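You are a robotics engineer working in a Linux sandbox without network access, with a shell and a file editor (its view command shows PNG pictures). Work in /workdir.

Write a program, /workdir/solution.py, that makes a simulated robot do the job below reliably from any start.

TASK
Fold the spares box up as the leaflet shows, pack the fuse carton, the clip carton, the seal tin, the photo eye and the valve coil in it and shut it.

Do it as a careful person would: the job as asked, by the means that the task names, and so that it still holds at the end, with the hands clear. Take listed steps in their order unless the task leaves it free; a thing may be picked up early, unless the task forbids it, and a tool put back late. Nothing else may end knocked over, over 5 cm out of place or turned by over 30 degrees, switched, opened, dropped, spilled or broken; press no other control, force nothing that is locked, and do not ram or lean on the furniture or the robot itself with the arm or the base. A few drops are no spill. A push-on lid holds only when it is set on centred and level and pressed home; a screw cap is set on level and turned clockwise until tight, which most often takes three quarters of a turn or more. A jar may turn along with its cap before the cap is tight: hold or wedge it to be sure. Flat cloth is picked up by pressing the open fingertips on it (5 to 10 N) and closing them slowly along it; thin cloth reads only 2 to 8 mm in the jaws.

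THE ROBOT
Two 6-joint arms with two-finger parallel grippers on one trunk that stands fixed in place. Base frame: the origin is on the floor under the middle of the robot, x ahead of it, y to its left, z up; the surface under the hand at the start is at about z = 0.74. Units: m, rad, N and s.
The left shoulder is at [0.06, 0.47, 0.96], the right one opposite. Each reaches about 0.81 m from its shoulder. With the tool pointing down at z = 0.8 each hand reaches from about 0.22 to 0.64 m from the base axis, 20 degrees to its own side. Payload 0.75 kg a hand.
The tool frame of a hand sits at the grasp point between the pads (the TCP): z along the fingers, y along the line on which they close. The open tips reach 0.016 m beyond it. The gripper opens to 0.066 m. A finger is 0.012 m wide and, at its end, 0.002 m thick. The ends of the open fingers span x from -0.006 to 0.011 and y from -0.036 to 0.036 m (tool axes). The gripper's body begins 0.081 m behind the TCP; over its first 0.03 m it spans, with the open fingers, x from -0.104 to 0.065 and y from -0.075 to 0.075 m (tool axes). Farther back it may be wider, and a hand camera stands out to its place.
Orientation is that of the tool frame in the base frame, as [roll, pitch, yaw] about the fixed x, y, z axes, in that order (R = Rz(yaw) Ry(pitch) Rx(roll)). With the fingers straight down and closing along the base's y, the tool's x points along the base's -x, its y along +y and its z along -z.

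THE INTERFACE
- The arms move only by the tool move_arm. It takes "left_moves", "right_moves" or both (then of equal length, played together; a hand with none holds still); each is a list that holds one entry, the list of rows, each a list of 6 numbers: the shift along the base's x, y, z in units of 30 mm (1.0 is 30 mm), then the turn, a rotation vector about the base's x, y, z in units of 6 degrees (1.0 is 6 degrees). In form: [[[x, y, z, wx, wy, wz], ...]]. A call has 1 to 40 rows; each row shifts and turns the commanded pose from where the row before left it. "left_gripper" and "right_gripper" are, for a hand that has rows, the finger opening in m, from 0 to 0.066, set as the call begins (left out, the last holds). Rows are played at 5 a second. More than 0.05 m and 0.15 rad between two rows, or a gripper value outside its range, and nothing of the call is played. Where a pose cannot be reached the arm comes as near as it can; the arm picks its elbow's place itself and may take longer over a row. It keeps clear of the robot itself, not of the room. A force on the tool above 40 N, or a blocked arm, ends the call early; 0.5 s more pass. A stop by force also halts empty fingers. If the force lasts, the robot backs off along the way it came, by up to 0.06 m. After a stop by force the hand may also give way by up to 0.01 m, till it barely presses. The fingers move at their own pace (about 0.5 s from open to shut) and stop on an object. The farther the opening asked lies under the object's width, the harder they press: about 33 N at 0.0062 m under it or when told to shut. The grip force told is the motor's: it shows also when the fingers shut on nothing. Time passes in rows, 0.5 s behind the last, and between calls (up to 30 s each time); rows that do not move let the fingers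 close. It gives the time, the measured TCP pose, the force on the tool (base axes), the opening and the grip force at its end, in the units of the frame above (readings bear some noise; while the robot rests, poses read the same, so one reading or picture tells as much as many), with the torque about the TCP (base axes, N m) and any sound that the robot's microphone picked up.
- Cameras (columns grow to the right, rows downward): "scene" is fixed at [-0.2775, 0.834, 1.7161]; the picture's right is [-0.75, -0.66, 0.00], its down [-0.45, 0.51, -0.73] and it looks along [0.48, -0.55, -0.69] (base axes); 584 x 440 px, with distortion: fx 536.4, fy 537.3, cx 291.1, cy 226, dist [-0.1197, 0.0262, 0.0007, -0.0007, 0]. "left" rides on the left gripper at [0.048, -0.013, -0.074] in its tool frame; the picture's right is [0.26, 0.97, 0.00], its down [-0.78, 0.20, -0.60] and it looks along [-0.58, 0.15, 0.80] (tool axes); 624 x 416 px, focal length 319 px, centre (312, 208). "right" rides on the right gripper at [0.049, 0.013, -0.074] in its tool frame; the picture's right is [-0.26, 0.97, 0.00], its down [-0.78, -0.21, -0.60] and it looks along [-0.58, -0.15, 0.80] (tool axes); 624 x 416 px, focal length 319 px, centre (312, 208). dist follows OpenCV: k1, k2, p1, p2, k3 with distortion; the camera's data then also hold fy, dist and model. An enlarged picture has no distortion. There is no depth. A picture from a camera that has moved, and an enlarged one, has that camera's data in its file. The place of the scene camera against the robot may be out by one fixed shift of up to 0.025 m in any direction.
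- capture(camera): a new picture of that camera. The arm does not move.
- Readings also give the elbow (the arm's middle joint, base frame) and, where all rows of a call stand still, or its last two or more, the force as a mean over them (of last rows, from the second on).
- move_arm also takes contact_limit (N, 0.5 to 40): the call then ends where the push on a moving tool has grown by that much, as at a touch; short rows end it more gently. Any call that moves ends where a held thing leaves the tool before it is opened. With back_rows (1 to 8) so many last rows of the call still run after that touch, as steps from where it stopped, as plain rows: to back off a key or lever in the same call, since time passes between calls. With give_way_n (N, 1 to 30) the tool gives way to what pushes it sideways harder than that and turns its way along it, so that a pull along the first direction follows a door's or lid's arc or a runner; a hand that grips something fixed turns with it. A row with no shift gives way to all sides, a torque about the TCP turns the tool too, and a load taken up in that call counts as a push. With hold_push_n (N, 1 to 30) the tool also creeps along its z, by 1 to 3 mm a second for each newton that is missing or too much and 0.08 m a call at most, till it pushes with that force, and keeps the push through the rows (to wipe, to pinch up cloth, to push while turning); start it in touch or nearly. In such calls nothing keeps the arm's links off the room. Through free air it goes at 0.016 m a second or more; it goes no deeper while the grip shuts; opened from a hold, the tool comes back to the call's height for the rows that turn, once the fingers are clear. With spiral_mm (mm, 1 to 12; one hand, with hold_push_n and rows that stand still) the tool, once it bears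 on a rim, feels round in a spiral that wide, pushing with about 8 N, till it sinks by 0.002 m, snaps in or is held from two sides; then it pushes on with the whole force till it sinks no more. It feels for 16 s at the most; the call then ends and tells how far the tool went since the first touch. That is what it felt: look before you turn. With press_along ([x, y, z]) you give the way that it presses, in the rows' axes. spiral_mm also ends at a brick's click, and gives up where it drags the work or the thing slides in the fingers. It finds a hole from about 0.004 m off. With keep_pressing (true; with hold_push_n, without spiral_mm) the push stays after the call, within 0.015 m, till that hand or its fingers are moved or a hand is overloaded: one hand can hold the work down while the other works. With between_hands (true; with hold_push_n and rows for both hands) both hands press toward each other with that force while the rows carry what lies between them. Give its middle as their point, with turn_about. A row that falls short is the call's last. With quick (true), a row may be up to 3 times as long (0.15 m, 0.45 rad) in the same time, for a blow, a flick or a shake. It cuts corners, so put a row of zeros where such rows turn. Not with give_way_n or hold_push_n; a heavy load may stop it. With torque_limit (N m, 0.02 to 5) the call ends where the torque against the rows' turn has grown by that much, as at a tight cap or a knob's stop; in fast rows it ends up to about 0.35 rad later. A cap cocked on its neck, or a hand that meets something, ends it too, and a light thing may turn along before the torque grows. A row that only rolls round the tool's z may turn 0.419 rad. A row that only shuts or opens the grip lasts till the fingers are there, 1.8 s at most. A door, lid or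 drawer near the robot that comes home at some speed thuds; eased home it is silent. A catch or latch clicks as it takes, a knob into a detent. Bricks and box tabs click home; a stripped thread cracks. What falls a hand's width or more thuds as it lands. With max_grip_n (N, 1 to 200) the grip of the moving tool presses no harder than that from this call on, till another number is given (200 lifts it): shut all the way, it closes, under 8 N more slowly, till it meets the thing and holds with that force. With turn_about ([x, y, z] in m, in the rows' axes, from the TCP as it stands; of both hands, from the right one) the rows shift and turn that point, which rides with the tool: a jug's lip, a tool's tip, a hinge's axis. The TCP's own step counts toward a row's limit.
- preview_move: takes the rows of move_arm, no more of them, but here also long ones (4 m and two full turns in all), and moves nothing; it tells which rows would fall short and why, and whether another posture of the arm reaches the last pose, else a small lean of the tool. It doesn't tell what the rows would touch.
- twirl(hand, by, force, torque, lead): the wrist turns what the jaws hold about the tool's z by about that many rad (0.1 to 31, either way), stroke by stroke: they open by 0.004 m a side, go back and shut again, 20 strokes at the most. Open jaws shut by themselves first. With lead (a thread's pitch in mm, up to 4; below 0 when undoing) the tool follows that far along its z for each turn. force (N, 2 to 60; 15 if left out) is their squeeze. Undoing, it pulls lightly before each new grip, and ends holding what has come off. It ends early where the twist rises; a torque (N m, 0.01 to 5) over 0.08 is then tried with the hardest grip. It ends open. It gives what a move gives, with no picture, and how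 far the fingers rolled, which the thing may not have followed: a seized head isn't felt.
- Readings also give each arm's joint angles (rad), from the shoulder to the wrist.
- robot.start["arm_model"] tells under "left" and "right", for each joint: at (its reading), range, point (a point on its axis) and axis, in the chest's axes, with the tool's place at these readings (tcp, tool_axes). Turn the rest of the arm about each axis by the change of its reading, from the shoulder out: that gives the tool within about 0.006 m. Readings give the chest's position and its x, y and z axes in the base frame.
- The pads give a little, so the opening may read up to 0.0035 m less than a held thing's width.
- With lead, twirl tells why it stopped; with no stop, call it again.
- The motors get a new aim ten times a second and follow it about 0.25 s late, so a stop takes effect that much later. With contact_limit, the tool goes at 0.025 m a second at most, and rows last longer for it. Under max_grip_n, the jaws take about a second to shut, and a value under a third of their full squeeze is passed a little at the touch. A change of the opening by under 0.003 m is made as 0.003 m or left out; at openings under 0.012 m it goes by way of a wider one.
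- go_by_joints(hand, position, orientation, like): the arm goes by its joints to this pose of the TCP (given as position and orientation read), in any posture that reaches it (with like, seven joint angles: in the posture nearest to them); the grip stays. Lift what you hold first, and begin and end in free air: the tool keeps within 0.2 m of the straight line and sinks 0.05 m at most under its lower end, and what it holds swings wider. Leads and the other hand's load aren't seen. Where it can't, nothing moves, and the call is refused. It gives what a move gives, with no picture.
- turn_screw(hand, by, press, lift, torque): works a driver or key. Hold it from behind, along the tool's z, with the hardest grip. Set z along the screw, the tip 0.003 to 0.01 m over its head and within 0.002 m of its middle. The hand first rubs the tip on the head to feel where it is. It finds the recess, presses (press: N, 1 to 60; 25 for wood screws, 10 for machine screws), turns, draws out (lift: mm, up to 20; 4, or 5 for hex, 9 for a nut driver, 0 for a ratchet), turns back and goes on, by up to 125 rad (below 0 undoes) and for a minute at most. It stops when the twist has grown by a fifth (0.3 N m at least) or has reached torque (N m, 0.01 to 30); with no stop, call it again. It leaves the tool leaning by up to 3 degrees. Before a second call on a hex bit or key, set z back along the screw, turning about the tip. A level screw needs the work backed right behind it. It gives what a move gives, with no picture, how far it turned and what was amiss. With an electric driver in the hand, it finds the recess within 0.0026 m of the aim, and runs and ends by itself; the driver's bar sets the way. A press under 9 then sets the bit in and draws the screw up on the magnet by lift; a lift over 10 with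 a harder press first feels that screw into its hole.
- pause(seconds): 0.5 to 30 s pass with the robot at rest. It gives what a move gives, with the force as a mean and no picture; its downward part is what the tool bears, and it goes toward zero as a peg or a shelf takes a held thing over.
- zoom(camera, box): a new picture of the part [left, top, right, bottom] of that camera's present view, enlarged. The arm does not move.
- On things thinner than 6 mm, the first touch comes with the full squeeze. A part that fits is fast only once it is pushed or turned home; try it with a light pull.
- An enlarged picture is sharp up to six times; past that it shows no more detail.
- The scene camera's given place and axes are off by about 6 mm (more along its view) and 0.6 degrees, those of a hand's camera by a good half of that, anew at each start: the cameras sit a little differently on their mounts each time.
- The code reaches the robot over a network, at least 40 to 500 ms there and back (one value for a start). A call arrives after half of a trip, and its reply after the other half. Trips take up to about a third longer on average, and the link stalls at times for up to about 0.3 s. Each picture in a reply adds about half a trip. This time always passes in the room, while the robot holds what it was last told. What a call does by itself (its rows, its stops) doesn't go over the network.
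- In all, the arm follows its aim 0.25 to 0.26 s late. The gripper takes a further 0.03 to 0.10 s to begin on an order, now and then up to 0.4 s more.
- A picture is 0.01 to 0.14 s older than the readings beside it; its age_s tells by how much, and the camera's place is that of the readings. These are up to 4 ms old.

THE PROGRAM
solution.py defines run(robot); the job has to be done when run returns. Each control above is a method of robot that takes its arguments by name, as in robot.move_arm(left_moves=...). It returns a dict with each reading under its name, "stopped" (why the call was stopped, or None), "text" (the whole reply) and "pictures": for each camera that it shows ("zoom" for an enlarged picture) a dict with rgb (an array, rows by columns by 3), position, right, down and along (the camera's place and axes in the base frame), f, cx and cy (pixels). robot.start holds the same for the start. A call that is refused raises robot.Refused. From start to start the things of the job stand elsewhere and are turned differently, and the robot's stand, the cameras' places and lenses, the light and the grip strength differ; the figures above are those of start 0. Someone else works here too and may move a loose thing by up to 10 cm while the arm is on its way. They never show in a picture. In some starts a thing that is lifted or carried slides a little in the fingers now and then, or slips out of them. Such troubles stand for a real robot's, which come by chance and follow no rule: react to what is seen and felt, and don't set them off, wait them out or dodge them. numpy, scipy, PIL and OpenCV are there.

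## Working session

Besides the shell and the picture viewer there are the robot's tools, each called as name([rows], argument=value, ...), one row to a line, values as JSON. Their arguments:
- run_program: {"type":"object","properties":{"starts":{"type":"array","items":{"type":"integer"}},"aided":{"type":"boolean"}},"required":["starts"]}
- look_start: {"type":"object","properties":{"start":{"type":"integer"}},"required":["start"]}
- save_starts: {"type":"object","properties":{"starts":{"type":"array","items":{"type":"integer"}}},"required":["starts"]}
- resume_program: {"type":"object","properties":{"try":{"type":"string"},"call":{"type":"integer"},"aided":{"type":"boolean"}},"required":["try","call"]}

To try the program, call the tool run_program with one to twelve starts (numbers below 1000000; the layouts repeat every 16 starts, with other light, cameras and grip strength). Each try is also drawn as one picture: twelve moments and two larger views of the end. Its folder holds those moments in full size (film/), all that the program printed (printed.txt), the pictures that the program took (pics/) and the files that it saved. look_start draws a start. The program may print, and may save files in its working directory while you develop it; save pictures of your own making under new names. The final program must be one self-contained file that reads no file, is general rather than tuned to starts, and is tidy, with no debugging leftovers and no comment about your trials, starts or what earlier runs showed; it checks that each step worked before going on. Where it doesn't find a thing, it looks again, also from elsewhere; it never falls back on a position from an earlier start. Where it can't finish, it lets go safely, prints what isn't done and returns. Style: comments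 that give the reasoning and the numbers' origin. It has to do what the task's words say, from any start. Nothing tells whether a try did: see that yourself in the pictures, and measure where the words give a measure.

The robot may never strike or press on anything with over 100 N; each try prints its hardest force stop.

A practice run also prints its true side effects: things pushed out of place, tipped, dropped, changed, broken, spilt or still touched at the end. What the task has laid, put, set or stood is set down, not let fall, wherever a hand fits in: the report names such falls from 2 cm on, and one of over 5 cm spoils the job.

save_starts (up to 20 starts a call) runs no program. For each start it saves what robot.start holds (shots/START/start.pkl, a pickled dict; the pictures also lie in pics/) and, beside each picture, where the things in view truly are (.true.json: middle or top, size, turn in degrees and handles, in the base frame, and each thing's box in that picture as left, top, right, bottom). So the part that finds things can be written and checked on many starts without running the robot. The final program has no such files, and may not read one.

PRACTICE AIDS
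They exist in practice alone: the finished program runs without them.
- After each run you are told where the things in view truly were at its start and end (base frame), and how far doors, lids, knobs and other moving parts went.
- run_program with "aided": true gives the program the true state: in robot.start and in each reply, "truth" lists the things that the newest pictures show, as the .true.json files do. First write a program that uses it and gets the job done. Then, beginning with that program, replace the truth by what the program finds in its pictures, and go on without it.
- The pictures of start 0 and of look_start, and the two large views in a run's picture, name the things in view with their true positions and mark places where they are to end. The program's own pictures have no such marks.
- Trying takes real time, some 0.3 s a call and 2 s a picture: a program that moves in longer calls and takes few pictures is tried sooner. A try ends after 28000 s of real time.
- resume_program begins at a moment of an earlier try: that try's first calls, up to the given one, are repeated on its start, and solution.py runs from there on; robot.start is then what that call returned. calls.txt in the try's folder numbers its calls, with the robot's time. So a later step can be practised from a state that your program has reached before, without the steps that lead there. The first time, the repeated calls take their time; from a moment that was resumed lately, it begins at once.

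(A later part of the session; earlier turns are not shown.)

```bash
cd /workdir && cat src/f_bench.py
```

```text
# --------------------------------------------------------------------------------- the bench

MIDDLE_X = 375.0  # both arms reach all of the box here, and the hands clear the robot's platform
PIN_FORCE = 18.0  # more than the crease's moment asks, yet safely under the robot's force stop


def finger_pose(box, tip, z, closing, width, camera):
    """One fingertip at tip and the other that far along the closing line; all in box axes."""
    closing = unit(box.along(closing))
    x = cross(closing, box.along(z))
    R = tool_axes(cross(x, closing), x * np.sign(x @ box.along(camera)))
    return tip_at(box.point(tip) + closing * width / 2, R)


def leaning_pose(box, arm, tip, z, closing, width, camera, toward, least=0):
    """The same, with the wrist leant about the closing line as far as the arm's reach asks."""
    def at(lean):
        return finger_pose(box, tip, unit(z) * cosd(lean) - toward * sind(lean), closing, width, camera)

    leans = np.arange(least, 46, 5)
    return at(np.interp(20 - REACH, [-arm.span(at(lean)) for lean in leans], leans))


def grip_pose(box, tip, z, camera):
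    """The middle between the fingertips at tip; all in box axes."""
    R = tool_axes(box.along(z), box.along(camera))
    return pose(R, box.point(tip) - R @ TIP)


def pressing_pose(arm, point, tilt, swing=0, roll=0):
    """Shut fingertips on the point, the wrist tilted toward the shoulder, the camera toward the robot."""
    away = rotation(swing * UP) @ unit((point - arm.shoulder) * (1, 1, 0))
    R = tool_axes(away * sind(tilt) - UP * cosd(tilt), arm.side * cross(away, UP))
    return tip_at(point, R @ rotation(arm.side * roll * UP))


def roomiest_press(arm, points, shift, obstacles):
    """The pose to press on one of the points that keeps clearest of the obstacles; or None.

    It also has to be within reach once it is shifted so far.
    """
    best, chosen = -10, None  # the hand's shape errs on the large side
    for point, tilt, swing, roll in product(points, range(8, 49, 8), (0, -0.5, 0.5), np.arange(8) * np.pi / 4):
        T = pressing_pose(arm, point, tilt, swing, roll)
        margin = min(apply(T, BODY_POINTS)[:, 2].min(), clearance(T, 0, obstacles) - 5)
        for there in (T, shifted(T, shift)):
            ease = arm.ease(there, PIN_FORCE) if margin > best else 0
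            margin = min(margin, ease) if ease > 0 else -99
        if margin > best:
            best, chosen = margin, T
    return chosen


def viewing_pose(arm, target, heading, slant, distance):
    """The target shows 15 degrees above the picture's middle, where no finger hides it."""
    sight = heading * sind(slant) - UP * cosd(slant)
    R = tool_axes(sight, -heading) @ tool_axes(arm.mount[:3, :3] @ vec(0, -sind(15), cosd(15)), X).T
    return pose(R, target - distance * sight - R @ arm.mount[:3, 3])


class Bench(Rig):
    """What is known of the box and the parts, and the moves that all steps share."""

    def __init__(self, robot):
        super().__init__(robot)
        self.box = None
        self.near_x = None  # where a panel's edge is put to be pinched from the robot's side
        self.lies = {}  # how each part lay when it was last seen
        self.tints = {}
        self.pins = {}  # for an arm that pins the box, the step that it does so for

    def arm_at(self, end):
        """The arm on the side of the box's FRONT or BACK."""
        return self.left if end * self.box.hand > 0 else self.right

    def arm_near(self, point):
        return self.left if point[1] > 0 else self.right

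    def other(self, arm):
        return self.right if arm is self.left else self.left

    # ---- getting about

    def way_out(self, arm, q):
        """Up until the box is cleared, then toward the arm's own side; the wrist stays as it is."""
        start = arm.tool(q)[:3, 3]
        top = self.box.cloud()[:, 2].max() if self.box else 0
        rise = max(0, max(120, top + 45) - start[2])
        aside = arm.side * 80 * np.clip((250 - arm.side * start[1]) / 150, 0, 1) * Y
        shares = np.linspace(0, 1, int(rise / 25) + 2)[1:] ** 1.4  # setting off gently
        shifts = [*np.outer(shares, rise * UP), rise * UP + aside / 2, rise * UP + aside]
        return [q := arm.carry(q, start + shift) for shift in shifts]

    def travel(self, arm, T, width):
        self.pins.pop(arm, None)
        goal, = arm.follow([T])
        up, down = self.way_out(arm, arm.aim), self.way_out(arm, goal)[::-1]
        path = arm.glide(up[-1], down[0]) + down[1:] + [goal]
        if arm.aimed()[2, 3] > 200:
            path = arm.glide(arm.aim, down[0]) + down[1:] + [goal]
        elif abs(width - arm.width) > 3:  # the fingers move only once they are clear
            self.play({arm: up}, take_up=False)
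        else:
            path = up + path
        self.play({arm: path}, {arm: width}, take_up=False, max_grip_n=200)

    def withdraw(self, *arms):
        """Hands that are near the box go up and to their own sides."""
        near = [arm for arm in arms if arm.aimed()[2, 3] < 115 or arm.side * arm.aimed()[1, 3] < 170]
        for arm in near:
            self.pins.pop(arm, None)
        if near:
            self.play({arm: self.way_out(arm, arm.aim) for arm in near}, take_up=False)

    def park(self, arm):
        self.travel(arm, pose(tool_axes(-UP, -X), (320, arm.side * 400, 260)), OPEN)

    def make_room(self, arm, poses):
        """Get the arm off the box and out of the way of these poses of the other hand."""
        self.withdraw(arm)
        if min(clearance(T, OPEN, hand_points(arm.aimed(), OPEN)) for T in poses) < 25:
            self.park(arm)

    def let_go(self):
        """From any state: stop pushing, loosen the fingers, back off along them, withdraw."""
        self.pins.clear()
        for arm in self.arms:
            if arm.tool()[2, 3] < 200:
                self.relax(arm)
                loose = {arm: arm.width + 8} if arm.width > 1 else None
                away = arm.carry(arm.q, backed(arm.tool(), 40)[:3, 3])
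                self.play({arm: [arm.q] * 2 + arm.glide(arm.q, away)}, loose, {arm: np.zeros(3)}, max_grip_n=200)
        self.withdraw(*self.arms)

    # ---- looking

    def view(self, arm):
        view = View(self.photograph(arm), arm, self.tints.get(arm))
        self.tints[arm] = view.tint  # from the first picture, which shows mostly table
        return view

    def views(self, arm, target, heading, distance, slants=(25, 15, 5, 35, 45)):
        """Pictures of the target, each from another side."""
        other = self.other(arm)
        obstacles = np.vstack([hand_points(other.aimed(), other.width)] + ([self.box.cloud()] if self.box else []))
        for turn in (0, 0.6, -0.6, 1.2, -1.2):
            for slant in slants:
                T = viewing_pose(arm, target, rotation(turn * UP) @ heading, slant, distance)
                if T[0, 3] > 215 and arm.ease(T) > 0 and clearance(T, OPEN, obstacles) > 25:
                    self.travel(arm, T, OPEN)
                    yield self.view(arm)
                    break

    def see(self, end, y, expected=None, **how):
        """Measure the box about that y, with the arm at that end. expected: creases just worked."""
        arm, expected, before = self.arm_at(end), expected or {}, self.box
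        self.box = box = before.changed(expected)

        def guesses(view):
            shapes = (box, before)[:1 + bool(expected)]  # it may have sprung back, or slid instead of folding
            yield from shapes
            for shape in shapes:
                for place in search_box(view, shape, box.place[2] + np.radians(np.arange(-40, 41, 5)))[:2]:
                    yield shape.changed(place=place)

        for view in self.views(arm, box.point((0, y, 20)), -arm.side * Y, 320, **how):
            for guess in guesses(view):
                if found := measure_box(view, guess, expected):
                    self.box = found
                    return
        raise Trouble('the box is not to be made out')

    def find_blank(self):
        for arm, x, y in ((self.left, 420, 30), (self.right, 420, -30), (self.left, 420, 200), (self.right, 420, -200)):
            for view in self.views(arm, vec(x, y, 0), X, 400):
                # The blank looks much the same end for end, so both ways round are tried.
                boxes = [Box(search_box(view, Box((x, y, 0)), np.radians(np.arange(start, start + 180, 5)))[0])
                         for start in (-90, 90)]
                sighting, box = max(((sight_blank(view, box), box) for box in boxes), key=lambda s: s[0].share)
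                if sighting.share > GOOD_SHARE:
                    self.box = box
                    return sighting
            self.park(arm)
        raise Trouble('the blank is not to be found')

    def calibrate(self):
        """The first arm looks again at the end, which shows whether the blank has lain still."""
        for arm in sorted(self.arms, key=lambda arm: -arm.side * arm.tool()[1, 3]):
            self.park(arm)
            self.view(arm)
        for _ in range(3):
            sightings = [self.find_blank()]
            first, guess = sightings[0].arm, self.box.place
            for arm, number in ((first, 7), (self.other(first), 8), (first, 1)):
                for q in calibration_views(arm, self.box, number):
                    self.play({arm: arm.glide(arm.aim, q) + [q]}, take_up=False)
                    sighting = sight_blank(self.view(arm), self.box)
                    if sighting.share > GOOD_SHARE:
                        sightings.append(sighting)
                    place, misfits = adjust(self.arms, sightings, guess)
                    self.box = Box(place)
                self.park(arm)
            if len(sightings) >= 13 and sightings[-1].arm is first and misfits.max() < 8:
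                # The blank was laid where the table bears it and nothing is in its way.
                self.near_x = np.clip(place[0] - 150, 255, 275)
                return
        raise Trouble('the views of the blank do not agree')

    # ---- pinning and moving the box

    def press(self, arm, T, force):
        self.travel(arm, lifted(T, 12), 0)
        self.settle(arm, 3)
        arm.touch = TIP
        path = arm.line(lifted(T, 1), 5)
        shares = [0] * (len(path) - 1) + [0.15, 0.4, 0.7, 1]  # a push that came sooner would make it strike
        self.play({arm: path + path[-1:] * 3}, push={arm: np.outer(shares, -force * UP)})
        if length(difference(arm.tool(), T)[:3]) > 15:
            raise Trouble('a hand does not come down to press')
        if arm.trim_press():
            self.bear_down(arm, force)

    def bear_down(self, arm, force):
        for _ in range(2):
            self.play({arm: [arm.aim]}, {arm: 0}, {arm: -force * UP}, take_up=False)
            if not arm.trim_press():
                return

    def drag(self, steps, forces):
        """Pressing hands take along what they press on, in short legs, pulling harder where they lag.

        The table holds back with 0.3 of their press, and a fingertip would slip at twice that.
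        The pull starts at half of it: the arms are soft, and too much would carry them far past.
        """
        pulls = {arm: 0.15 * forces[arm] * unit(poses[-1][:3, 3] - arm.aimed()[:3, 3] + 1e-6) * (1, 1, 0)
                 for arm, poses in steps.items()}
        rows = max(map(len, steps.values()))
        for k in range(0, rows + 20, 5):
            self.play({arm: arm.follow(poses[k:k + 5] or poses[-1:]) for arm, poses in steps.items()},
                      push={arm: pulls[arm] - forces[arm] * UP for arm in steps}, take_up=k == 0)
            lags = {arm: difference(arm.tool(), arm.aimed())[:3] * (1, 1, 0) for arm in steps}
            if k + 5 >= rows and max(map(length, lags.values())) < 5:
                break
            for arm, lag in lags.items():
                arm.trim_press()
                pull = pulls[arm] + 0.7 * arm.spring(lag) * (1, 1, 0)
                pulls[arm] = pull * min(1, 0.6 * forces[arm] / length(pull))
        for arm, lag in lags.items():  # it stays where it has got to
            arm.aim = arm.carry(arm.aim, arm.aimed()[:3, 3] - lag)

    def slide(self, arm, shift, force):
        shares = np.linspace(0, 1, int(length(shift) / 10) + 2)
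        self.drag({arm: [shifted(arm.aimed(), share * shift) for share in shares]}, {arm: force})

    def square(self, goal):
        """Both hands press the blank, on base and lid, and bring it to the goal."""
        start = self.box.place
        spots = {self.arm_at(FRONT): (0, -30, CARD), self.arm_at(BACK): (0, 200, CARD)}

        def pressing(arm, share):
            point = self.box.changed(place=start + share * (goal - start)).point(spots[arm])
            tilts = np.arange(5, 61, 5)
            spans = [-arm.span(pressing_pose(arm, point, tilt)) for tilt in tilts]
            return pressing_pose(arm, point, np.interp(45 - REACH, spans, tilts))

        # A hand that hardly moves is the pivot. Pressing hard, it would brake the other.
        ways = {arm: length(difference(pressing(arm, 0), pressing(arm, 1))[:3]) + 1 for arm in spots}
        forces = {arm: 7 + 11 * way / max(ways.values()) for arm, way in ways.items()}
        for arm in self.arms:
            self.park(arm)
        for arm in spots:
            self.press(arm, pressing(arm, 0), forces[arm])
        shares = np.linspace(0, 1, int(max(ways.values()) / 8) + 3)[1:]
        self.drag({arm: [lifted(pressing(arm, share), 1) for share in shares] for arm in spots}, forces)
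        self.box = self.box.changed(place=goal)
        self.withdraw(*self.arms)
        self.see(FRONT, -60)

    def squared_place(self, x, y):
        """The place at x and y, square to the robot; y counts toward the lid."""
        return vec(x, y * self.box.hand, np.pi * np.round(self.box.place[2] / np.pi))

    def set_up(self, step, end, look_at, x, y, spots, hands, folds=(), turned=9):
        """Bring the box to x, y for the arm at that end to work on, and pin it with the other.

        hands(box) gives poses of the working hand, and folds are states of the box, that the
        pinning hand has to keep clear of.
        """
        worker, arm, goal = self.arm_at(end), self.arm_at(-end), self.squared_place(x, y)
        for _ in range(5):
            shift = self.box.changed(place=goal).point(look_at * Y) - self.box.point(look_at * Y)
            pinned = self.pins.get(arm) == step and arm.force[2] > 3
            # A pinned box may stray a little farther before it is worth the trouble.
            askew = abs(self.box.place[2] - goal[2]) > np.radians(turned + 3 * pinned)
            if pinned and not askew and length(shift) < 12:
                return
            if not pinned and not askew:
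                self.pins.pop(arm, None)
                there = self.box.changed(place=self.box.place + shift)
                obstacles = np.vstack([hand_points(T, OPEN) for T in hands(there)]
                                      + [there.changed(fold).cloud() for fold in [{}, *folds]])
                T = roomiest_press(arm, [there.point((*spot, CARD)) for spot in spots], -shift,
                                   obstacles[obstacles[:, 2] > 8][::2])
                if T is not None:
                    self.make_room(worker, [shifted(T, 120 * UP - shift), shifted(T, -shift), T])
                    self.press(arm, shifted(T, -shift), PIN_FORCE)
                    self.pins[arm] = step
            if askew or self.pins.get(arm) != step:
                self.square(goal)
                continue
            if length(shift) > 9:
                before = arm.tool()
                self.slide(arm, shift, 15)
                self.bear_down(arm, PIN_FORCE)
                self.box = self.box.changed(place=self.box.place + difference(before, arm.tool())[:3] * (1, 1, 0))
            self.see(end, look_at)
            tip = apply(inverse(self.box.frame()) @ arm.tool(), TIP)
            if length(tip[:2] - spots).min() > 18:  # the box has slid from under the fingers
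                self.withdraw(arm)
        if self.pins.get(arm) != step:
            raise Trouble('the box does not come into place')

    def until(self, done, step, tries, look_again):
        """Repeat a step, which begins from whatever state it finds, until its work is done."""
        reason = f'it is not done after {tries} tries'
        for attempt in range(tries):
            if done():
                return
            try:
                step(attempt)
            except Trouble as trouble:
                reason = str(trouble)
                self.let_go()
                look_again()
        if not done():
            raise Trouble(reason)

    def recheck(self, end, y, *names):
        """For until(): a look that takes these creases as unknown."""
        return lambda: self.see(end, y, {name: self.box.angles[name] for name in names})
```

```bash
cd /workdir && cat src/g_fold.py
```

```text
# ----------------------------------------------------------------------------------- folding

KEPT = 0.595  # share of the held angle that a crease keeps after HOLD seconds
HOLD = 6.5
LIFTED = 4.5  # an edge this high lets a fingertip under it
# Press and squeeze (N) and tilt of the fingertips' line, for one pinch after another. The
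# press must hold the inner tip in place by friction while the squeeze holds the edge.
PINCHES = [(22, 10, 0), (24, 12, -0.6), (24, 12, 0.6), (24, 14, 0)]

# A panel that lies flat, in box axes: a point of its hinge, the ways out to its edge and along
# the hinge toward the working arm, its depth, the side for the hand's camera.
Flat = namedtuple('Flat', 'hinge out along depth camera')


def pinch_pose(box, arm, flat, inner, turn, width):
    return leaning_pose(box, arm, inner, flat.out * sind(turn) - UP * cosd(turn),
                        flat.out * cosd(turn) + UP * sind(turn), width, flat.camera, flat.along)


def pinch(bench, arm, flat, turn, attempt):
    """Raise a flat panel's edge, under which no finger fits yet.

    One fingertip presses just inside the crease, the other stands on the table against the
    edge. The hand squeezes the panel between them and rolls about the inner tip.
    """
    box, out = bench.box, flat.out
    press, squeeze, rock = PINCHES[attempt % len(PINCHES)]
    width = min(OPEN, flat.depth + 13)
    level = rock - np.degrees(CARD / width)  # the outer tip stands lower by the card's thickness
    inner = flat.hinge + out * (flat.depth + 5 - width) + (CARD + 0.5) * UP

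    def push(down):
        return -down * UP - 4 * box.along(out)  # the inward 4 N keep the outer tip at the edge

    bench.travel(arm, pinch_pose(box, arm, flat, inner + 8 * UP, level, width), width)
    bench.settle(arm, 1)
    arm.touch = TIP
    path = arm.line(pinch_pose(box, arm, flat, inner, level, width), 4)
    bench.play({arm: path + path[-1:]}, push={arm: np.outer((0, 0.35, 0.7, 1), -5 * UP)})
    inner = inner - 7 * out
    bench.play({arm: arm.line(pinch_pose(box, arm, flat, inner, level, width), 4)}, push={arm: push(5)})
    bench.play({arm: [arm.aim] * 2}, push={arm: [push(0.6 * press), push(press)]}, take_up=False)
    bench.squeeze(arm, width - 20, squeeze)

    held = arm.width
    inner = inner + out * (width - held) / 2
    arm.touch = apply(inverse(pinch_pose(box, arm, flat, inner, level, held)), box.point(inner))
    steps = int(turn / 4.5)
    for k, angle in enumerate(np.linspace(0, turn, steps + 1)[1:], 1):
        x, z = held + 2 - flat.depth * (1 - cosd(angle)), flat.depth * sind(angle)  # from tip to edge
        roll = level + np.degrees(np.arctan2(z, x))
        T = pinch_pose(box, arm, flat, inner, roll, np.hypot(x, z) - 2)
        bench.play({arm: arm.follow([T])}, push={arm: push(press + 6)}, max_grip_n=squeeze + min(4, angle / 4))
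        press -= max(0, arm.force[2] - 27)  # well under the force stop
        if arm.width < held - 12:  # the edge has slipped off; what it gained so far is kept
            break
        if k in (steps // 2, steps - 2, steps):
            bench.pause(2.5)
    # The press comes off first, and the fingers open before they roll back.
    bench.play({arm: arm.follow([lifted(T, 1), lifted(T, 3)])}, take_up=False, learn=False)
    back = [pinch_pose(box, arm, flat, inner + height * UP, share * roll, width)
            for share, height in ((1, 6), (1, 8), (0.7, 10), (0.4, 12), (0, 14))]
    bench.play({arm: arm.follow(back)}, {arm: width}, max_grip_n=200)


def sweep_pose(box, arm, flat, angle, tilt, off=0):
    """The open hand's outer finger behind the panel, its tip 12 mm past the edge."""
    out = flat.out
    outward, inside = out * cosd(angle) + UP * sind(angle), UP * cosd(angle) - out * sind(angle)
    edge = flat.hinge + CARD / 2 * (UP - inside) + flat.depth * outward
    pad = tilt + 6  # the pads lean back by 6 degrees
    tip = edge - 12 * (out * sind(pad) + UP * cosd(pad) if angle < 90 - pad else outward)
    tip[2] = max(tip[2], np.clip(edge[2] - 6, 2.5, 4.5))  # no nearer to the table than the edge asks
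    return leaning_pose(box, arm, tip + off * out, -out * sind(tilt) - UP * cosd(tilt),
                        UP * sind(tilt) - out * cosd(tilt), OPEN, flat.camera, flat.along, 5)


def sweep(bench, arm, flat, start, end, tilt):
    """Push a raised panel over to the angle end, hold it there and let it come back gently."""
    box = bench.box

    def poses(angles, off=0):
        return [sweep_pose(box, arm, flat, angle, tilt, off) for angle in angles]

    bench.travel(arm, lifted(*poses([start], 8 + tilt / 4), 5), OPEN)
    bench.go(arm, *poses([start], 4), 5, within=2)
    arm.touch = apply(inverse(*poses([90])), box.point(flat.hinge + (flat.depth - 12) * UP))
    angles = np.linspace(start, end, int((end - start) / 7) + 2)
    # The crease takes 4 N at the edge, and it takes as much again to wedge the finger under.
    forces = [box.along(4 * UP * cosd(a) - 4 * flat.out * (sind(a) + max(0, 1 - a / 60))) for a in angles]
    bench.play({arm: arm.follow(poses(angles))}, push={arm: forces})
    bench.pause(HOLD)
    bench.play({arm: arm.follow(poses(np.linspace(end, 0.45 * end, 7)))}, learn=False)


def fold_flat(bench, name, flat, end, place, spots, stands, tilt=8):
    """Fold a flat panel until it stands within the range given; the arm at that end works."""
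    arm, look_at = bench.arm_at(end), flat.hinge[1] + 15 * end
    held = [min(160, (stands[0] + 6) / KEPT)]
    pinches = count()

    def hands(box):
        inner = flat.hinge - 12 * flat.out + CARD * UP
        return ([sweep_pose(box, arm, flat, angle, tilt) for angle in np.linspace(15, held[0], 5)]
                + [pinch_pose(box, arm, flat, inner + height * UP, 29, OPEN) for height in (0, 10)])

    def step(_):
        bench.set_up(name, end, look_at, *place, spots, hands, [{name: 90}, {name: held[0]}])
        angle = bench.box.angles[name]
        if flat.depth * sind(angle) < LIFTED:
            pinch(bench, arm, flat, 36, next(pinches))
            bench.see(end, look_at, {name: 8})
            return
        sweep(bench, arm, flat, angle, held[-1], tilt)
        # Folded this far, a side brings its ears down on the end walls, which bend them outward.
        bench.see(end, look_at, {name: KEPT * held[-1]} | {e: -15 for e in EARS if PANELS[e].parent == name})
        short = stands[0] + 3 - bench.box.angles[name]
        held.append(held[-1] + np.clip(short / KEPT, 0, 6) * (short < 30))

    bench.until(lambda: bench.box.angles[name] >= stands[0] + 2 - len(held), step, 10, bench.recheck(end, look_at, name))


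def edge_place(bench, u, reach):
    """The x of the box that puts an edge that far from its middle where it can be pinched."""
    return bench.near_x + reach if u == NEAR else 510 - reach


def fold_side(bench, u):
    flat = Flat(vec(u * SIDE_X, -55, 0), u * X, -Y, SIDE_HEIGHT, -Y)
    spots = [(u * x, y) for x in (-10, 15, 40) for y in (45, 62)]
    fold_flat(bench, side(u), flat, FRONT, (edge_place(bench, u, SIDE_X + SIDE_HEIGHT), -35), spots, (86, 95))


def fold_wing(bench, u):
    flat = Flat(vec(u * WING_X, 253, 0), u * X, Y, WING_DEPTH, u * Y)
    spots = [(u * x, y) for x in (-15, 5, 25) for y in (165, 178)]
    fold_flat(bench, wing(u), flat, BACK, (edge_place(bench, u, WING_X + WING_DEPTH), -60), spots, (89, 100))


def fold_flap(bench):
    """Short of square, so that it later springs against the front wall and holds the lid shut."""
    flat = Flat(vec(0, FLAP_Y, 0), Y, -X, FLAP_DEPTH, -X)
    spots = [(x, y) for x in (-45, -20, 0, 20, 45) for y in (160, 172)]
    fold_flat(bench, 'flap', flat, BACK, (360, -60), spots, (68, 84), tilt=25)


def take_card(bench, arm, name, above, *poses):
    """Come down over a standing panel's edge, go through the poses and grip it by its faces."""
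    bench.travel(arm, above, 40)
    bench.settle(arm, 4)
    for T in poses:
        bench.go(arm, T, within=2)
    bench.squeeze(arm, 0, 15)
    if arm.width < 0.7:  # the pads give, so the card reads 2 mm
        raise Trouble(f'the {name} was not between the fingers')


def ear_pose(box, u, v, flip, angle, stand, height=28):
    """Fingers from above on both faces of an ear, 46 mm from its hinge; stand: the side's angle.

    The wrist has no turn to spare for an ear that is bent outward, so it then only shifts.
    """
    up = u * X * cosd(stand) + UP * sind(stand)
    outward, camera = (v * Y * cosd(a) + (UP * cosd(stand) - u * X * sind(stand)) * sind(a) for a in (angle, max(angle, 0)))
    return grip_pose(box, vec(u * SIDE_X, v * EAR_Y, CARD / 2) + height * up + 46 * outward, -up, flip * camera)


def fold_ear(bench, u, v):
    """An ear is gripped and turned by the wrist, as a mere push would bend its side instead."""
    name, arm, held = ear(u, v), bench.arm_at(v), 152
    look = bench.recheck(v, 80 * v, name, side(u))

    def flip(box, u):
        angles = np.linspace(box.angles[ear(u, v)], held, 20)
        return max((1, -1), key=lambda f: min(arm.ease(ear_pose(box, u, v, f, a, 89)) for a in angles))

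    def hands(box):
        return [ear_pose(box, k, v, way, a, 85)
                for k in (NEAR, FAR) for way in [flip(box, k)] for a in (-20, 40, 100, held)]

    def step(attempt):
        spots = [(x, -v * y) for x in (-25, 0, 25) for y in (45, 65, 95)]
        bench.set_up(('ears', v), v, 80 * v, 370, 32 if v == BACK else -52, spots, hands)
        look()
        box = bench.box
        found, stand, way = box.angles[name], box.angles[side(u)], flip(box, u)
        start, end = max(found, 0), held + 4 * attempt

        def at(angle, stand=89, height=28):  # the side is kept square: bent outward, it would stay so
            return ear_pose(box, u, v, way, angle, stand, height)

        take_card(bench, arm, name, at(found, stand, 66), at(found, stand), at(start, stand))
        bench.play({arm: arm.follow([at(a, np.interp(a - start, (0, 20), (stand, 89)))
                                     for a in np.linspace(start, end, 22)])})
        bench.settle(arm, 2, 2)
        bench.pause(HOLD + 0.5)
        bench.play({arm: arm.follow([at(a) for a in np.linspace(end, KEPT * end, 9)])})
        bench.play({arm: [arm.aim] + arm.line(at(KEPT * end, height=62))}, {arm: 20}, max_grip_n=200)
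        bench.see(v, 80 * v, {name: KEPT * end, side(u): stand})

    bench.until(lambda: bench.box.angles[name] > 78, step, 4, look)


INNER_WALL = Flat(vec(0, 55 - EDGE_Y, 0), -Y, -X, 55, -X)  # bends at both creases of the wall top
FRONT_CREASES = ('front wall', 'wall top', 'inner wall')


def front_state(box):
    """The front wall's angle, and the roll of the inner wall against it."""
    front, top, inner = (box.angles[name] for name in FRONT_CREASES)
    return front, top + inner


def front_angles(front, roll):
    return dict(zip(FRONT_CREASES, (front, roll / 2, roll / 2)))


def front_ray(angle):
    return ray(angle) * (1, -1, 1)


PUSH_OPENING = 50


def push_pose(box, arm, front, roll, r, off=0):
    """The outer fingertip behind the inner wall, r from its hinge. At first it lies flat, as a wedge."""
    slope, depth = front + roll, EDGE_Y - INNER_Y
    tilt = np.interp(slope, (50, 130), (38, 8))
    edge = on_inner_wall(front, roll, depth, np.interp(roll, (35, 100), (0.3, 0.72)))
    tip = edge - (depth - r) * front_ray(max(slope, 84 - tilt))
    tip[2] = max(tip[2], 2.5)
    return leaning_pose(box, arm, tip - off * Y, -front_ray(90 - tilt), -front_ray(-tilt), PUSH_OPENING, -X, -X)


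# Stages of rolling the inner wall over: the roll, the front wall's angle, the hand's tilt and
# the play left to the finger outside.
ROLL_STAGES = np.array([(60, 84, 47, 2), (75, 84, 36, 2), (90, 84, 23, 1), (105, 86, 12, 1), (120, 89, 2, 0),
                        (135, 90, -4, 0), (150, 90, -7, 0), (162, 90, -10, 1)])


def roll_pose(box, arm, front, roll):
    """One fingertip on the inner wall, the other outside the front wall. Also gives the opening."""
    tilt, play = (np.interp(roll, ROLL_STAGES[:, 0], column) for column in ROLL_STAGES.T[2:])
    width = (on_inner_wall(90, roll, 39, 0.7)[1] + END_Y + CARD / 2 + play) / cosd(tilt)
    tilt = min(50, tilt + 90 - front)
    closing = front_ray(180 - tilt)
    outer = on_inner_wall(front, roll, 39, 0.7) - width * closing
    return leaning_pose(box, arm, outer, -front_ray(90 - tilt), closing, width, -X, -X), width


def push_front(bench, arm, r, stages, back):
    """Set the fingertip at r and push through the stages: front wall, roll, r and force.

    A fingertip that slid toward the hinge would buckle the inner crease, so r only grows.
    """
    box = bench.box
    start = (*np.maximum(front_state(box), 0), r, 0)
    way = [start] + [stage for stage in stages if sum(stage[:2]) > sum(start[:2]) + 10]

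    def play(states):
        """The push is square to the wall, at last straight down; the wedge takes 2 N more."""
        forces = [box.along(force * front_ray(min(front + roll + 80, 265)) + 2 * Y * max(0, 1 - front / 40))
                  for front, roll, _, force in states]
        bench.play({arm: arm.follow([push_pose(box, arm, *state[:3]) for state in states])}, push={arm: forces})

    bench.travel(arm, lifted(push_pose(box, arm, *start[:3], 22), 5), PUSH_OPENING)
    bench.settle(arm, 2)
    bench.go(arm, push_pose(box, arm, *start[:3], 2), within=2)
    arm.touch = TIP - PUSH_OPENING / 2 * np.sign(arm.aimed()[:3, 1] @ box.along(Y)) * Y
    for a, b in zip(way, way[1:]):
        play(np.linspace(a, b, 5)[1:])
    bench.pause(HOLD)
    play(np.vstack([np.linspace(a, b, 5)[1:] for a, b in zip([way[-1], *back], back)]))
    bench.relax(arm)


def raise_front(bench, arm):
    roll = front_state(bench.box)[1] + 12  # the two upper creases give that much and spring back
    stages = [(front, roll, 36 + front / 30, 2.5) for front in (15, 35, 55, 75, 90)]
    push_front(bench, arm, 36, stages, [(42, roll - 12, 39, 0)])


def crease_wall_top(bench, arm):
    """Of two creases this close together, the one that gave first would take all the bending.

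    Only a push near them loads the lower one so much more (by a third) that it is the one to
    give. Ears stand up to 3 mm too high and the wall top would shove them in, so the front wall
    leans back while the inner wall comes down on them.
    """
    roll = front_state(bench.box)[1] + 8
    stages = [(72, roll, 16, 2), (90, roll + 5, 17, 4), (90, 55, 18, 10), (90, 68, 19, 10), (87, 82, 20, 10),
              (85, 96, 21, 10), (86, 110, 22, 10), (89, 122, 23, 10), (90, 132, 24, 10)]
    push_front(bench, arm, 16, stages, [(85, 80, 24, 2), (42, 65, 24, 0)])


def lock_tabs(bench, arm):
    """Shut the fingers on both walls and push the tabs down. Tells whether they clicked.

    The tabs drag over the base, so the inner wall has to rise by their length before it can
    drop into the slots. Rocking the hand shifts it against the front wall either way.
    """
    clicks = bench.clicks

    def rocked(T, angle):
        return turn_about(apply(T, TIP), np.radians(angle) * bench.box.hand * bench.box.along(X)) @ T

    for _ in range(6):
        if arm.width > 12:
            bench.go(arm, shifted(rocked(arm.tool(), 3), bench.box.along((0, -1, 1))), width=0, learn=False)
    bench.squeeze(arm, 0, 16)
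    top = arm.aimed()
    for depth in (3, 6, 9, 12):
        if bench.clicks < clicks + 2:
            bench.go(arm, lifted(rocked(top, -depth), -depth), learn=False, max_grip_n=16)
    bench.relax(arm)
    return bench.clicks > clicks


def roll_front(bench, arm):
    """Stand the front wall against the ears, roll the inner wall over them and lock it."""
    box = bench.box
    front, roll = front_state(box)

    def roll_through(stages):
        for angle, stand, *_ in stages:
            T, width = roll_pose(box, arm, stand, angle)
            bench.go(arm, T, 6, width, push={arm: np.zeros(3)}, max_grip_n=200)

    def arc(start, end):
        bench.play({arm: arm.follow([roll_pose(box, arm, *state)[0] for state in np.linspace(start, end, 8)])})

    bench.travel(arm, *roll_pose(box, arm, front - 12, roll - 8))
    bench.settle(arm, 2)
    arc((front - 12, roll - 8), (82, roll))
    for _ in range(3):
        roll_through(ROLL_STAGES[ROLL_STAGES[:, 0] > roll + 5])
        if lock_tabs(bench, arm):
            bench.squeeze(arm, 30, 200)
            return True
        # The sprung wall would hook a finger that left upward, so the hand goes back as it came.
        roll = 90
        roll_through(ROLL_STAGES[ROLL_STAGES[:, 0] >= roll][-2::-1])
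    arc((84, roll), (40, roll))
    return False


def fold_front(bench):
    arm, pinches = bench.arm_at(FRONT), count()

    def hands(box):
        return ([push_pose(box, arm, 90, 110, 22), pinch_pose(box, arm, INNER_WALL, vec(0, -129, CARD), 42, OPEN)]
                + [roll_pose(box, arm, 90, roll)[0] for roll in (75, 105, 150)])

    def step(_):
        bench.set_up('front wall', FRONT, -110, 370, -20, list(product((-15, 0, 15), (20, 35, 50))), hands)
        front, roll = front_state(bench.box)
        if on_inner_wall(front, roll, EDGE_Y - INNER_Y, 0.5)[2] < LIFTED:
            pinch(bench, arm, INNER_WALL, 45, next(pinches))
            bench.see(FRONT, -130, front_angles(1, 8))
        elif front < 35:
            raise_front(bench, arm)
            bench.see(FRONT, -110, front_angles(52, roll))
        elif roll < 58:
            crease_wall_top(bench, arm)
            bench.see(FRONT, -110, front_angles(52, 75))
        else:
            clicked = roll_front(bench, arm)
            bench.see(FRONT, -80, front_angles(90, 180) if clicked else front_angles(55, 105))

    def locked():  # nothing but its tabs would keep the inner wall rolled this far
        front, roll = front_state(bench.box)
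        return front > 80 and roll > 160

    bench.until(locked, step, 10, bench.recheck(FRONT, -100, *FRONT_CREASES))
```

```bash
cd /workdir && cat src/h_pack.py src/i_lid.py src/j_run.py
```

```text
# ----------------------------------------------------------------------------------- packing

GRIP_FORCE = 12.0  # holds several times a part's weight and spares the light cartons
GRIP_HEIGHT = 8.0  # fingertips just under a part's middle
INSIDE = vec(0, 5.5, CARD)  # middle of the floor that the doubled front wall and the flap leave free

Move = namedtuple('Move', 'arm grip goal')  # grip: the tool's pose in the part's frame


def part_points(lie):
    rim = corners(lie.size)[1::2]
    return apply(lie.pose, np.linspace(rim[:, None], rim[None], 7).reshape(-1, 3))


def note_parts(bench, view):
    """Note where the view shows parts, and return those."""
    seen = {part: lie for part in PARTS if (lie := measure_part(view, part))}
    bench.lies.update(seen)
    return seen


def look_about(bench, target, distance):
    arm = bench.arm_near(target)
    bench.withdraw(bench.other(arm))
    return bench.views(arm, target, unit(X + 0.6 * unit((target - arm.shoulder) * (1, 1, 0))), distance)


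def find_part(bench, part):
    """Look where it was last seen, then all over the table, then all over from other sides."""
    spots = [vec(x, way * y, 0) for x, y in ((360, 350), (520, 300), (270, 300), (320, 490), (560, 480), (620, 150), (380, 100))
             for way in (-1, 1)]
    last = bench.lies.pop(part, None)
    if last:
        spots = [last.pose[:3, 3], *sorted(spots, key=lambda spot: length(spot - last.pose[:3, 3]))]
    for sides in (1, 3):
        for spot in spots:
            for view in islice(look_about(bench, spot, 330), sides):
                if part in note_parts(bench, view):
                    return
    raise Trouble(f'the {part.name} is not to be found')


def obstacles_to(bench, part):
    card = bench.box.cloud()
    return np.vstack([card[card[:, 2] > 5]] + [part_points(lie) for p, lie in bench.lies.items() if p != part])


def grips(lie):
    """Grips across the part's breadth: upright ones first, and those that stay off the far things."""
    ranked = []
    for lean, roll, yaw in product(range(-36, 37, 12), (0, 8, -8), range(0, 360, 30 if is_round(lie.size) else 180)):
        R = rotation(np.radians(yaw) * UP) @ rotation(np.radians(roll) * X) @ rotation(np.radians(lean) * Y)
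        R = R @ tool_axes(-UP, X)
        grip = pose(R, (GRIP_HEIGHT + abs(roll) / 6) * UP - R @ TIP)
        beyond = max(0, apply(lie.pose @ grip, BODY_POINTS)[:, 0].max() - 600)  # the leaflet stands there
        ranked.append((abs(lean) + 3 * abs(roll) + beyond / 3, grip))
    return [grip for _, grip in sorted(ranked, key=lambda entry: entry[0])]


def over(T):
    """Just above a grip, and enough to the camera's side to have all of the part in the picture."""
    return T @ pose(p=(16, 0, -72))


def plan_move(bench, part, goals):
    """An arm and a grip that serve where the part lies and at one of the goals; or None."""
    lie, obstacles = bench.lies[part], obstacles_to(bench, part)

    def works(arm, T):
        return (arm.span(T) < REACH - 15  # an arm near full stretch steers too coarsely
                and all(arm.ease(there) > 0 for there in (T, over(T), lifted(T, 75)))
                and clearance(T, lie.size[1] + 7, obstacles) > 0)

    for grip, arm in product(grips(lie), sorted(bench.arms, key=lambda arm: -arm.side * lie.pose[1, 3])):
        if works(arm, lie.pose @ grip):
            goal = next((goal for goal in goals if works(arm, goal @ grip)), None)
            if goal is not None:
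                return Move(arm, grip, goal)
    return None


def holds(arm, lie):
    return abs(arm.width - (lie.size[1] - 1.5)) < 4  # the pads give, so it reads up to 3.5 mm less


def pick_up(bench, part, move):
    """Grip the part, unless a last look from just above shows that it has been moved."""
    arm, lie = move.arm, bench.lies[part]
    T, obstacles = lie.pose @ move.grip, obstacles_to(bench, part)
    openings = [w for w in (OPEN, lie.size[1] + 16) if clearance(T, w, obstacles) > 4]
    width = min(OPEN, max(openings, default=lie.size[1] + 8))

    def come_over():
        bench.make_room(bench.other(arm), [over(T), lifted(move.goal @ move.grip, 70)])
        bench.travel(arm, over(T), OPEN)

    come_over()
    seen = measure_part(bench.view(arm), part)
    unclear = not seen or seen.size != lie.size
    if unclear:  # gone, or hard to tell from what is behind it
        find_part(bench, part)
        seen = bench.lies[part]
    # A round part has no yaw, and the others look the same after half a turn.
    turn = 0 if is_round(seen.size) else wrapped(2 * difference(lie.pose, seen.pose)[5]) / 2
    bench.lies[part] = Lie(pose(rotation(turn * UP) @ lie.pose[:3, :3], seen.pose[:3, 3]), seen.size)
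    if seen.size != lie.size or length(difference(lie.pose, seen.pose)[:3]) > 12 or abs(turn) > 0.25:
        return False
    if unclear:
        come_over()
    T = bench.lies[part].pose @ move.grip
    bench.go(arm, backed(T, 32), width=width, within=1.5)
    bench.go(arm, T, 6, within=1.5)
    bench.squeeze(arm, 0, GRIP_FORCE)
    if not holds(arm, lie):
        raise Trouble(f'the {part.name} was not between the fingers')
    return True


def set_down(bench, arm, T, height):
    """Carry what the hand holds at that height, and lower it until the hand is at T."""
    above, = arm.follow([lifted(T, height)])
    bench.go(arm, lifted(arm.aimed(), height + T[2, 3] - arm.aimed()[2, 3]), 12)
    bench.play({arm: arm.glide(arm.aim, above) + [above]}, take_up=False)
    bench.settle(arm, 4)
    bench.go(arm, lifted(T, 10), 10, within=1.5)
    bench.go(arm, T, 4)


def move_part(bench, part, move, height):
    """Pick the part up, set it down at the goal and see how it lies. Tells whether it was moved."""
    if not pick_up(bench, part, move):
        return False
    arm, size, T = move.arm, bench.lies[part].size, move.goal @ move.grip
    origin, arm.cargo = arm.aimed(), arm.width
    try:
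        set_down(bench, arm, T, height)
    except Trouble:
        if holds(arm, bench.lies[part]):  # something is in the way, so it goes back
            set_down(bench, arm, origin, height)
        raise
    finally:
        arm.cargo = 0
        bench.lies[part] = Lie(on_table(*arm.tool()[:2, 3], 0), size)  # where to look for it first
    bench.squeeze(arm, size[1] + 7, 200)
    bench.go(arm, backed(T, 65), 10)
    bench.go(arm, over(T), width=OPEN)
    if part not in note_parts(bench, bench.view(arm)):
        find_part(bench, part)
    return True


def work_area(bench):
    """Points over which the blank will pass as it is turned square and moved about."""
    start, goal = bench.box.place, bench.squared_place(MIDDLE_X, -35)
    places = [*np.linspace(start, goal, 6), *(bench.squared_place(x, y) for x in (360, 425) for y in (-85, 40))]
    return np.vstack([bench.box.changed(place=place).cloud()[::3] for place in places]) * (1, 1, 0)


def is_aside(area, point):
    return length(area - point).min() > 52  # half a part's diagonal, and room for the blank to stray


def shows_table(view, point):
    points = point + np.vstack([np.c_[radius * AROUND, np.zeros(len(AROUND))] for radius in (15, 30, 45)])
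    return view.sample(view.project(apply(inverse(view.camera), points)))[3].mean() > 0.95


def draw_in(bench, part):
    """A tilted fingertip reaches farther than a grip. It slides the part toward the arm's best range."""
    lie = bench.lies[part]
    top = lie.pose[:3, 3] + lie.size[2] * UP
    arm = bench.arm_near(top)
    shift = 90 * unit(vec(400, arm.side * 400, top[2]) - top)
    T = roomiest_press(arm, [top - 4 * unit(shift)], shift, obstacles_to(bench, part))  # off middle, lest it tip
    if T is None:
        raise Trouble(f'the {part.name} is out of reach')
    bench.make_room(bench.other(arm), [T])
    bench.press(arm, T, 9)
    bench.slide(arm, shift, 9)
    bench.relax(arm)
    bench.lies[part] = Lie(shifted(lie.pose, shift), lie.size)
    find_part(bench, part)


def put_aside(bench, part, area):
    """Move the part to a bare spot beside the work area, where its arm reaches it well."""
    if not plan_move(bench, part, [bench.lies[part].pose]):
        return draw_in(bench, part)
    way = np.sign(bench.lies[part].pose[1, 3])
    spots = [vec(x, way * y, 0) for y in (370, 430, 465) for x in (400, 315, 485, 360, 440, 280)]
    for view in look_about(bench, vec(400, way * 430, 0), 360):
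        note_parts(bench, view)
        others = [lie.pose[:3, 3] for p, lie in bench.lies.items() if p != part]
        bare = [spot for spot in spots if is_aside(area, spot) and shows_table(view, spot)
                and all(length(spot - other) > 80 for other in others)]
        move = plan_move(bench, part, [on_table(*spot[:2], yaw) for spot in bare for yaw in np.arange(12) * np.pi / 6])
        if move:
            return move_part(bench, part, move, 40)
    raise Trouble(f'there is no room for the {part.name}')


def clear_work_area(bench):
    area = work_area(bench)
    for part in PARTS:
        if part not in bench.lies:
            find_part(bench, part)
    for part in sorted(PARTS, key=lambda part: -abs(bench.lies[part].pose[1, 3])):
        bench.until(lambda: part in bench.lies and is_aside(area, bench.lies[part].pose[:3, 3]),
                    lambda _: put_aside(bench, part, area), 5, lambda: find_part(bench, part))


def slot_poses(box, part):
    """Lengthwise along y, either way round, with 9 mm to spare at each end."""
    x, row = part.slot
    middle = box.point(INSIDE + (x, 33.5 * row * box.hand, 0))
    return [pose(rotation((box.place[2] + turn) * UP), middle) for turn in (np.pi / 2, -np.pi / 2)]


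def is_inside(bench, part):
    """In the box, and clear of where the wings and the flap come down."""
    points = apply(inverse(bench.box.frame()), part_points(bench.lies[part]))
    return (abs(points - INSIDE) < (82, 73.5, 42)).all()


def place_box(bench):
    """Square in the middle, where it stays for packing and shutting."""
    bench.set_up('packing', FRONT, -40, MIDDLE_X, 0, [(0, 0), (0, 30)], lambda box: [], turned=4)
    bench.withdraw(*bench.arms)
    bench.see(FRONT, -40)  # the finger takes it along a little as it leaves


def pack(bench, part):
    """A part that falls into the box is set down anew, if the fingers fit beside it."""
    packed = False

    def step(_):
        nonlocal packed
        move = plan_move(bench, part, slot_poses(bench.box, part))
        if move:
            moved = move_part(bench, part, move, 70)  # over the walls, which are 56 mm high
            bench.see(BACK if move.arm is bench.arm_at(BACK) else FRONT, 0)
            off = difference(bench.lies[part].pose, slot_poses(bench.box, part)[0])
            packed = moved and is_inside(bench, part) and length(off[:2]) < 12
        elif is_inside(bench, part):
            packed = True
        else:
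            put_aside(bench, part, work_area(bench))

    def look_again():
        bench.see(FRONT, -40)
        find_part(bench, part)

    find_part(bench, part)
    bench.until(lambda: packed, step, 6, look_again)
# ---------------------------------------------------------------------------------- shutting
# The lid's crease stays sprung, and so does the flap's. Once the flap is behind the front
# wall the two springs hold each other. Until then one hand has to pin the box against the
# lid's spring, and then the two hands take the box between them.

STEEP = 79  # behind a flatter lid the hand fits only at its edge


def wing_grip_pose(box, back, lid, off=0):
    """On both faces of the near wing, which is the only handle on the flat lid."""
    outward = ray(np.interp(back + lid, (0, 60), (70, 115)))
    return grip_pose(box, on_lid(back, lid, 85, 22) + off * outward - (WING_X - 2) * X, -outward, Y)


def lid_pose(box, back, lid, r, tilt, width=0, off=0):
    """A fingertip behind the lid, r from its hinge; the hand is tilted back."""
    tip = on_lid(back, lid, 154.6, -2.5) - (154.6 - r) * ray(max(back + lid, STEEP))
    return finger_pose(box, tip + off * Y, -ray(90 - tilt), ray(-tilt), width, -X)


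def back_corner_pose(box, lid, play):
    """One fingertip on the lid and the other behind the back wall. Also gives the opening."""
    tip = on_lid(90, lid, 50, -2.5)
    y = END_Y + CARD / 2 + play - tip[1]
    z = min(tip[2] - 38, np.sqrt(65 ** 2 - y ** 2), 1.15 * y)
    return lid_pose(box, 90, lid, 50, np.degrees(np.arctan2(z, y)), np.hypot(y, z)), np.hypot(y, z)


def front_corner_pose(box, lid, slope, width):
    """One fingertip on the lid and the other, sloping down from it, before the flap."""
    closing = 90 + lid + slope
    return finger_pose(box, on_lid(90, lid, 123, -2.5), ray(closing + 90), ray(closing), width, -X)


def wall_top_pose(box):
    """Shut fingertips on the front wall, with the hand lying back out of the lid's way."""
    return grip_pose(box, vec(0, -77, 56) + 5 * ray(45), vec(0, 1, -1), vec(0, 1, 1))


def lift_lid(bench, arm):
    """Crease the back wall far enough for a finger to get under the lid."""
    box = bench.box
    back, lid = box.angles['back wall'], box.angles['lid']
    take_card(bench, arm, wing(NEAR), wing_grip_pose(box, back, lid, 38), wing_grip_pose(box, back, lid))
    arm.touch = TIP
    states = [(angle, min(angle / 3, 8)) for angle in np.linspace(back, 58, 16)]
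    bench.play({arm: arm.follow([wing_grip_pose(box, *state) for state in states])},
               push={arm: [box.along(3 * ray(angle + 40)) for angle, _ in states]})
    bench.pause(HOLD)
    bench.play({arm: arm.follow([wing_grip_pose(box, *state) for state in np.linspace((58, 8), (22, 6), 8)])})
    bench.play({arm: [arm.aim] + arm.line(wing_grip_pose(box, 22, 6, 48))}, {arm: 30}, max_grip_n=200)


def lower_lid(bench, arm):
    """Push the back wall up, and the lid over until its flap hangs before the front wall."""
    box = bench.box
    back, lid = box.angles['back wall'], box.angles['lid']

    def push(*states):
        way = np.vstack([np.linspace(a, b, 9)[1:] for a, b in zip(states, states[1:])])
        bench.play({arm: arm.follow([lid_pose(box, *state) for state in way])})

    if lid < 39:
        bench.travel(arm, lid_pose(box, back, lid, 122, 38, off=22), 0)
        push((back, lid, 123, 38), (back + 15, max(lid, 12), 123, 38), (90, max(lid, 26), 123, 38))
        bench.pause(4)
        push((90, max(lid, 26), 123, 38), (90, 45, 60, 40))
    else:  # near the hinge, or a lid creased this far would bring its wings down on the back ears
        bench.travel(arm, lid_pose(box, back, lid, 18, 48, off=45), 0)
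        push((back, lid, 18, 48), (90, 45, 18, 48), (90, 45, 18, 40))
    bench.go(arm, lid_pose(box, 90, 45, 50, 38, 65), 6, 65)  # the outer finger passes over the corner
    for angle, play in ((48, 8), (55, 4), (62, 2)):  # farther on, the flap would meet the pinning hand
        T, width = back_corner_pose(box, angle, play)
        bench.go(arm, T, 6, width)
    bench.settle(arm, 1.5)


# Stages of tucking the flap in: the lid's angle, the slope of the line between the fingertips
# and their opening. They open again only once that line is nearly level, or the lid would rise.
TUCK_STAGES = [(68, 46, 48), (68, 52, 35), (73, 52, 35), (79, 52, 35), (80, 20, 35), (83, 20, 60), (90, 20, 60)]


def tuck_flap(bench, front, back):
    """The front hand bends the flap in past square and brings it down behind the front wall."""
    box = bench.box
    bench.pins.clear()
    bench.play({front: [front.aim] * 2 + front.line(backed(lifted(front.aimed(), 3), 70), 10)})
    bench.go(front, backed(front_corner_pose(box, 66, 40, 64), 50), width=64)
    bench.go(front, front_corner_pose(box, 66, 40, 64), 8)
    for lid, slope, width in TUCK_STAGES:
        T, opening = back_corner_pose(box, lid - 2, 1)
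        bench.play({front: front.line(front_corner_pose(box, lid, slope, width), 5), back: back.line(T, 5)},
                   {front: width, back: opening})
    bench.pause(HOLD)
    for arm in (back, front):
        bench.play({arm: [arm.aim] + arm.line(backed(arm.aimed(), 60), 8)}, {arm: OPEN})


def see_lid(bench):
    """From low behind, where a lid that stands ajar shows against the table."""
    bench.see(BACK, 0, {'back wall': 88, 'lid': 92}, slants=(50, 42, 35))


def lid_gap(box):
    """How high the lid's front edge stands over the walls."""
    return on_lid(box.angles['back wall'], box.angles['lid'], FLAP_Y - LID_Y)[2] - on_lid(90, 90, 0)[2]


def is_tucked(box):
    """A flap that is not behind the front wall holds the lid up by all its depth."""
    return box.angles['back wall'] > 75 and lid_gap(box) < 0.7 * FLAP_DEPTH


def shut_lid(bench):
    front, back = bench.arm_at(FRONT), bench.arm_at(BACK)

    def step(_):
        if front not in bench.pins:
            bench.withdraw(back)
            bench.press(front, wall_top_pose(bench.box), 16)
            bench.pins[front] = 'lid'
        angles = bench.box.angles
        if on_lid(angles['back wall'], angles['lid'], FLAP_Y - LID_Y)[2] < 42:
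            lift_lid(bench, back)
            bench.see(BACK, 170, {'back wall': 18, 'lid': 8})
            return
        lower_lid(bench, back)
        bench.box = bench.box.changed({'back wall': 49, 'lid': 35})  # what the creases keep if it springs open
        tuck_flap(bench, front, back)
        bench.withdraw(front, back)
        see_lid(bench)

    bench.until(lambda: is_tucked(bench.box), step, 6, bench.recheck(BACK, 100, 'back wall', 'lid'))


def press_home(bench):
    """The back wall gives a little once it is let go, and lifts the lid. Friction keeps it where it is pressed."""
    arm, presses = bench.arm_at(FRONT), 0

    def step(_):
        nonlocal presses
        shut_lid(bench)
        T = pressing_pose(arm, bench.box.point((0, -50, 55.5 - 1.5 * presses)), 10)  # level, its top is at 56
        bench.travel(arm, lifted(T, 12 + max(0, lid_gap(bench.box))), 0)
        bench.go(arm, T, 4, within=1.5)
        bench.pause(HOLD)
        bench.withdraw(arm)
        see_lid(bench)
        presses += 1

    # The walls' rims blend with the lid's, so that a level lid reads up to 8 mm ajar.
    bench.until(lambda: presses and is_tucked(bench.box) and lid_gap(bench.box) < 11, step, 4, lambda: see_lid(bench))
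# ----------------------------------------------------------------------------------- the job

STEPS = [('find the blank', Bench.calibrate),
         ('clear the work area', clear_work_area),
         *[(f'fold up the {side(u)}', fold_side, u) for u in (FAR, NEAR)],
         *[(f'turn in the {ear(u, v)}', fold_ear, u, v) for v in (BACK, FRONT) for u in (NEAR, FAR)],
         ('raise and lock the front wall', fold_front),
         *[(f'crease the {wing(u)}', fold_wing, u) for u in (NEAR, FAR)],
         ('crease the flap', fold_flap),
         ('set the box square', place_box),
         *[(f'pack the {part.name}', pack, part) for part in PARTS],
         ('shut the lid', shut_lid),
         ('press it home', press_home)]


def run(robot):
    bench = Bench(robot)
    for k, (what, step, *arguments) in enumerate(STEPS):
        try:
            step(bench, *arguments)
        except Exception as trouble:  # whatever it was, the hands still have to get clear
            print(f'Could not {what}: {trouble}.')
            print('Not done:', '; '.join(what for what, *_ in STEPS[k:]))
            break
    try:
        bench.let_go()
        for arm in bench.arms:
            bench.park(arm)
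    except (Trouble, robot.Refused) as trouble:
        print(f'The hands are not clear: {trouble}.')
```

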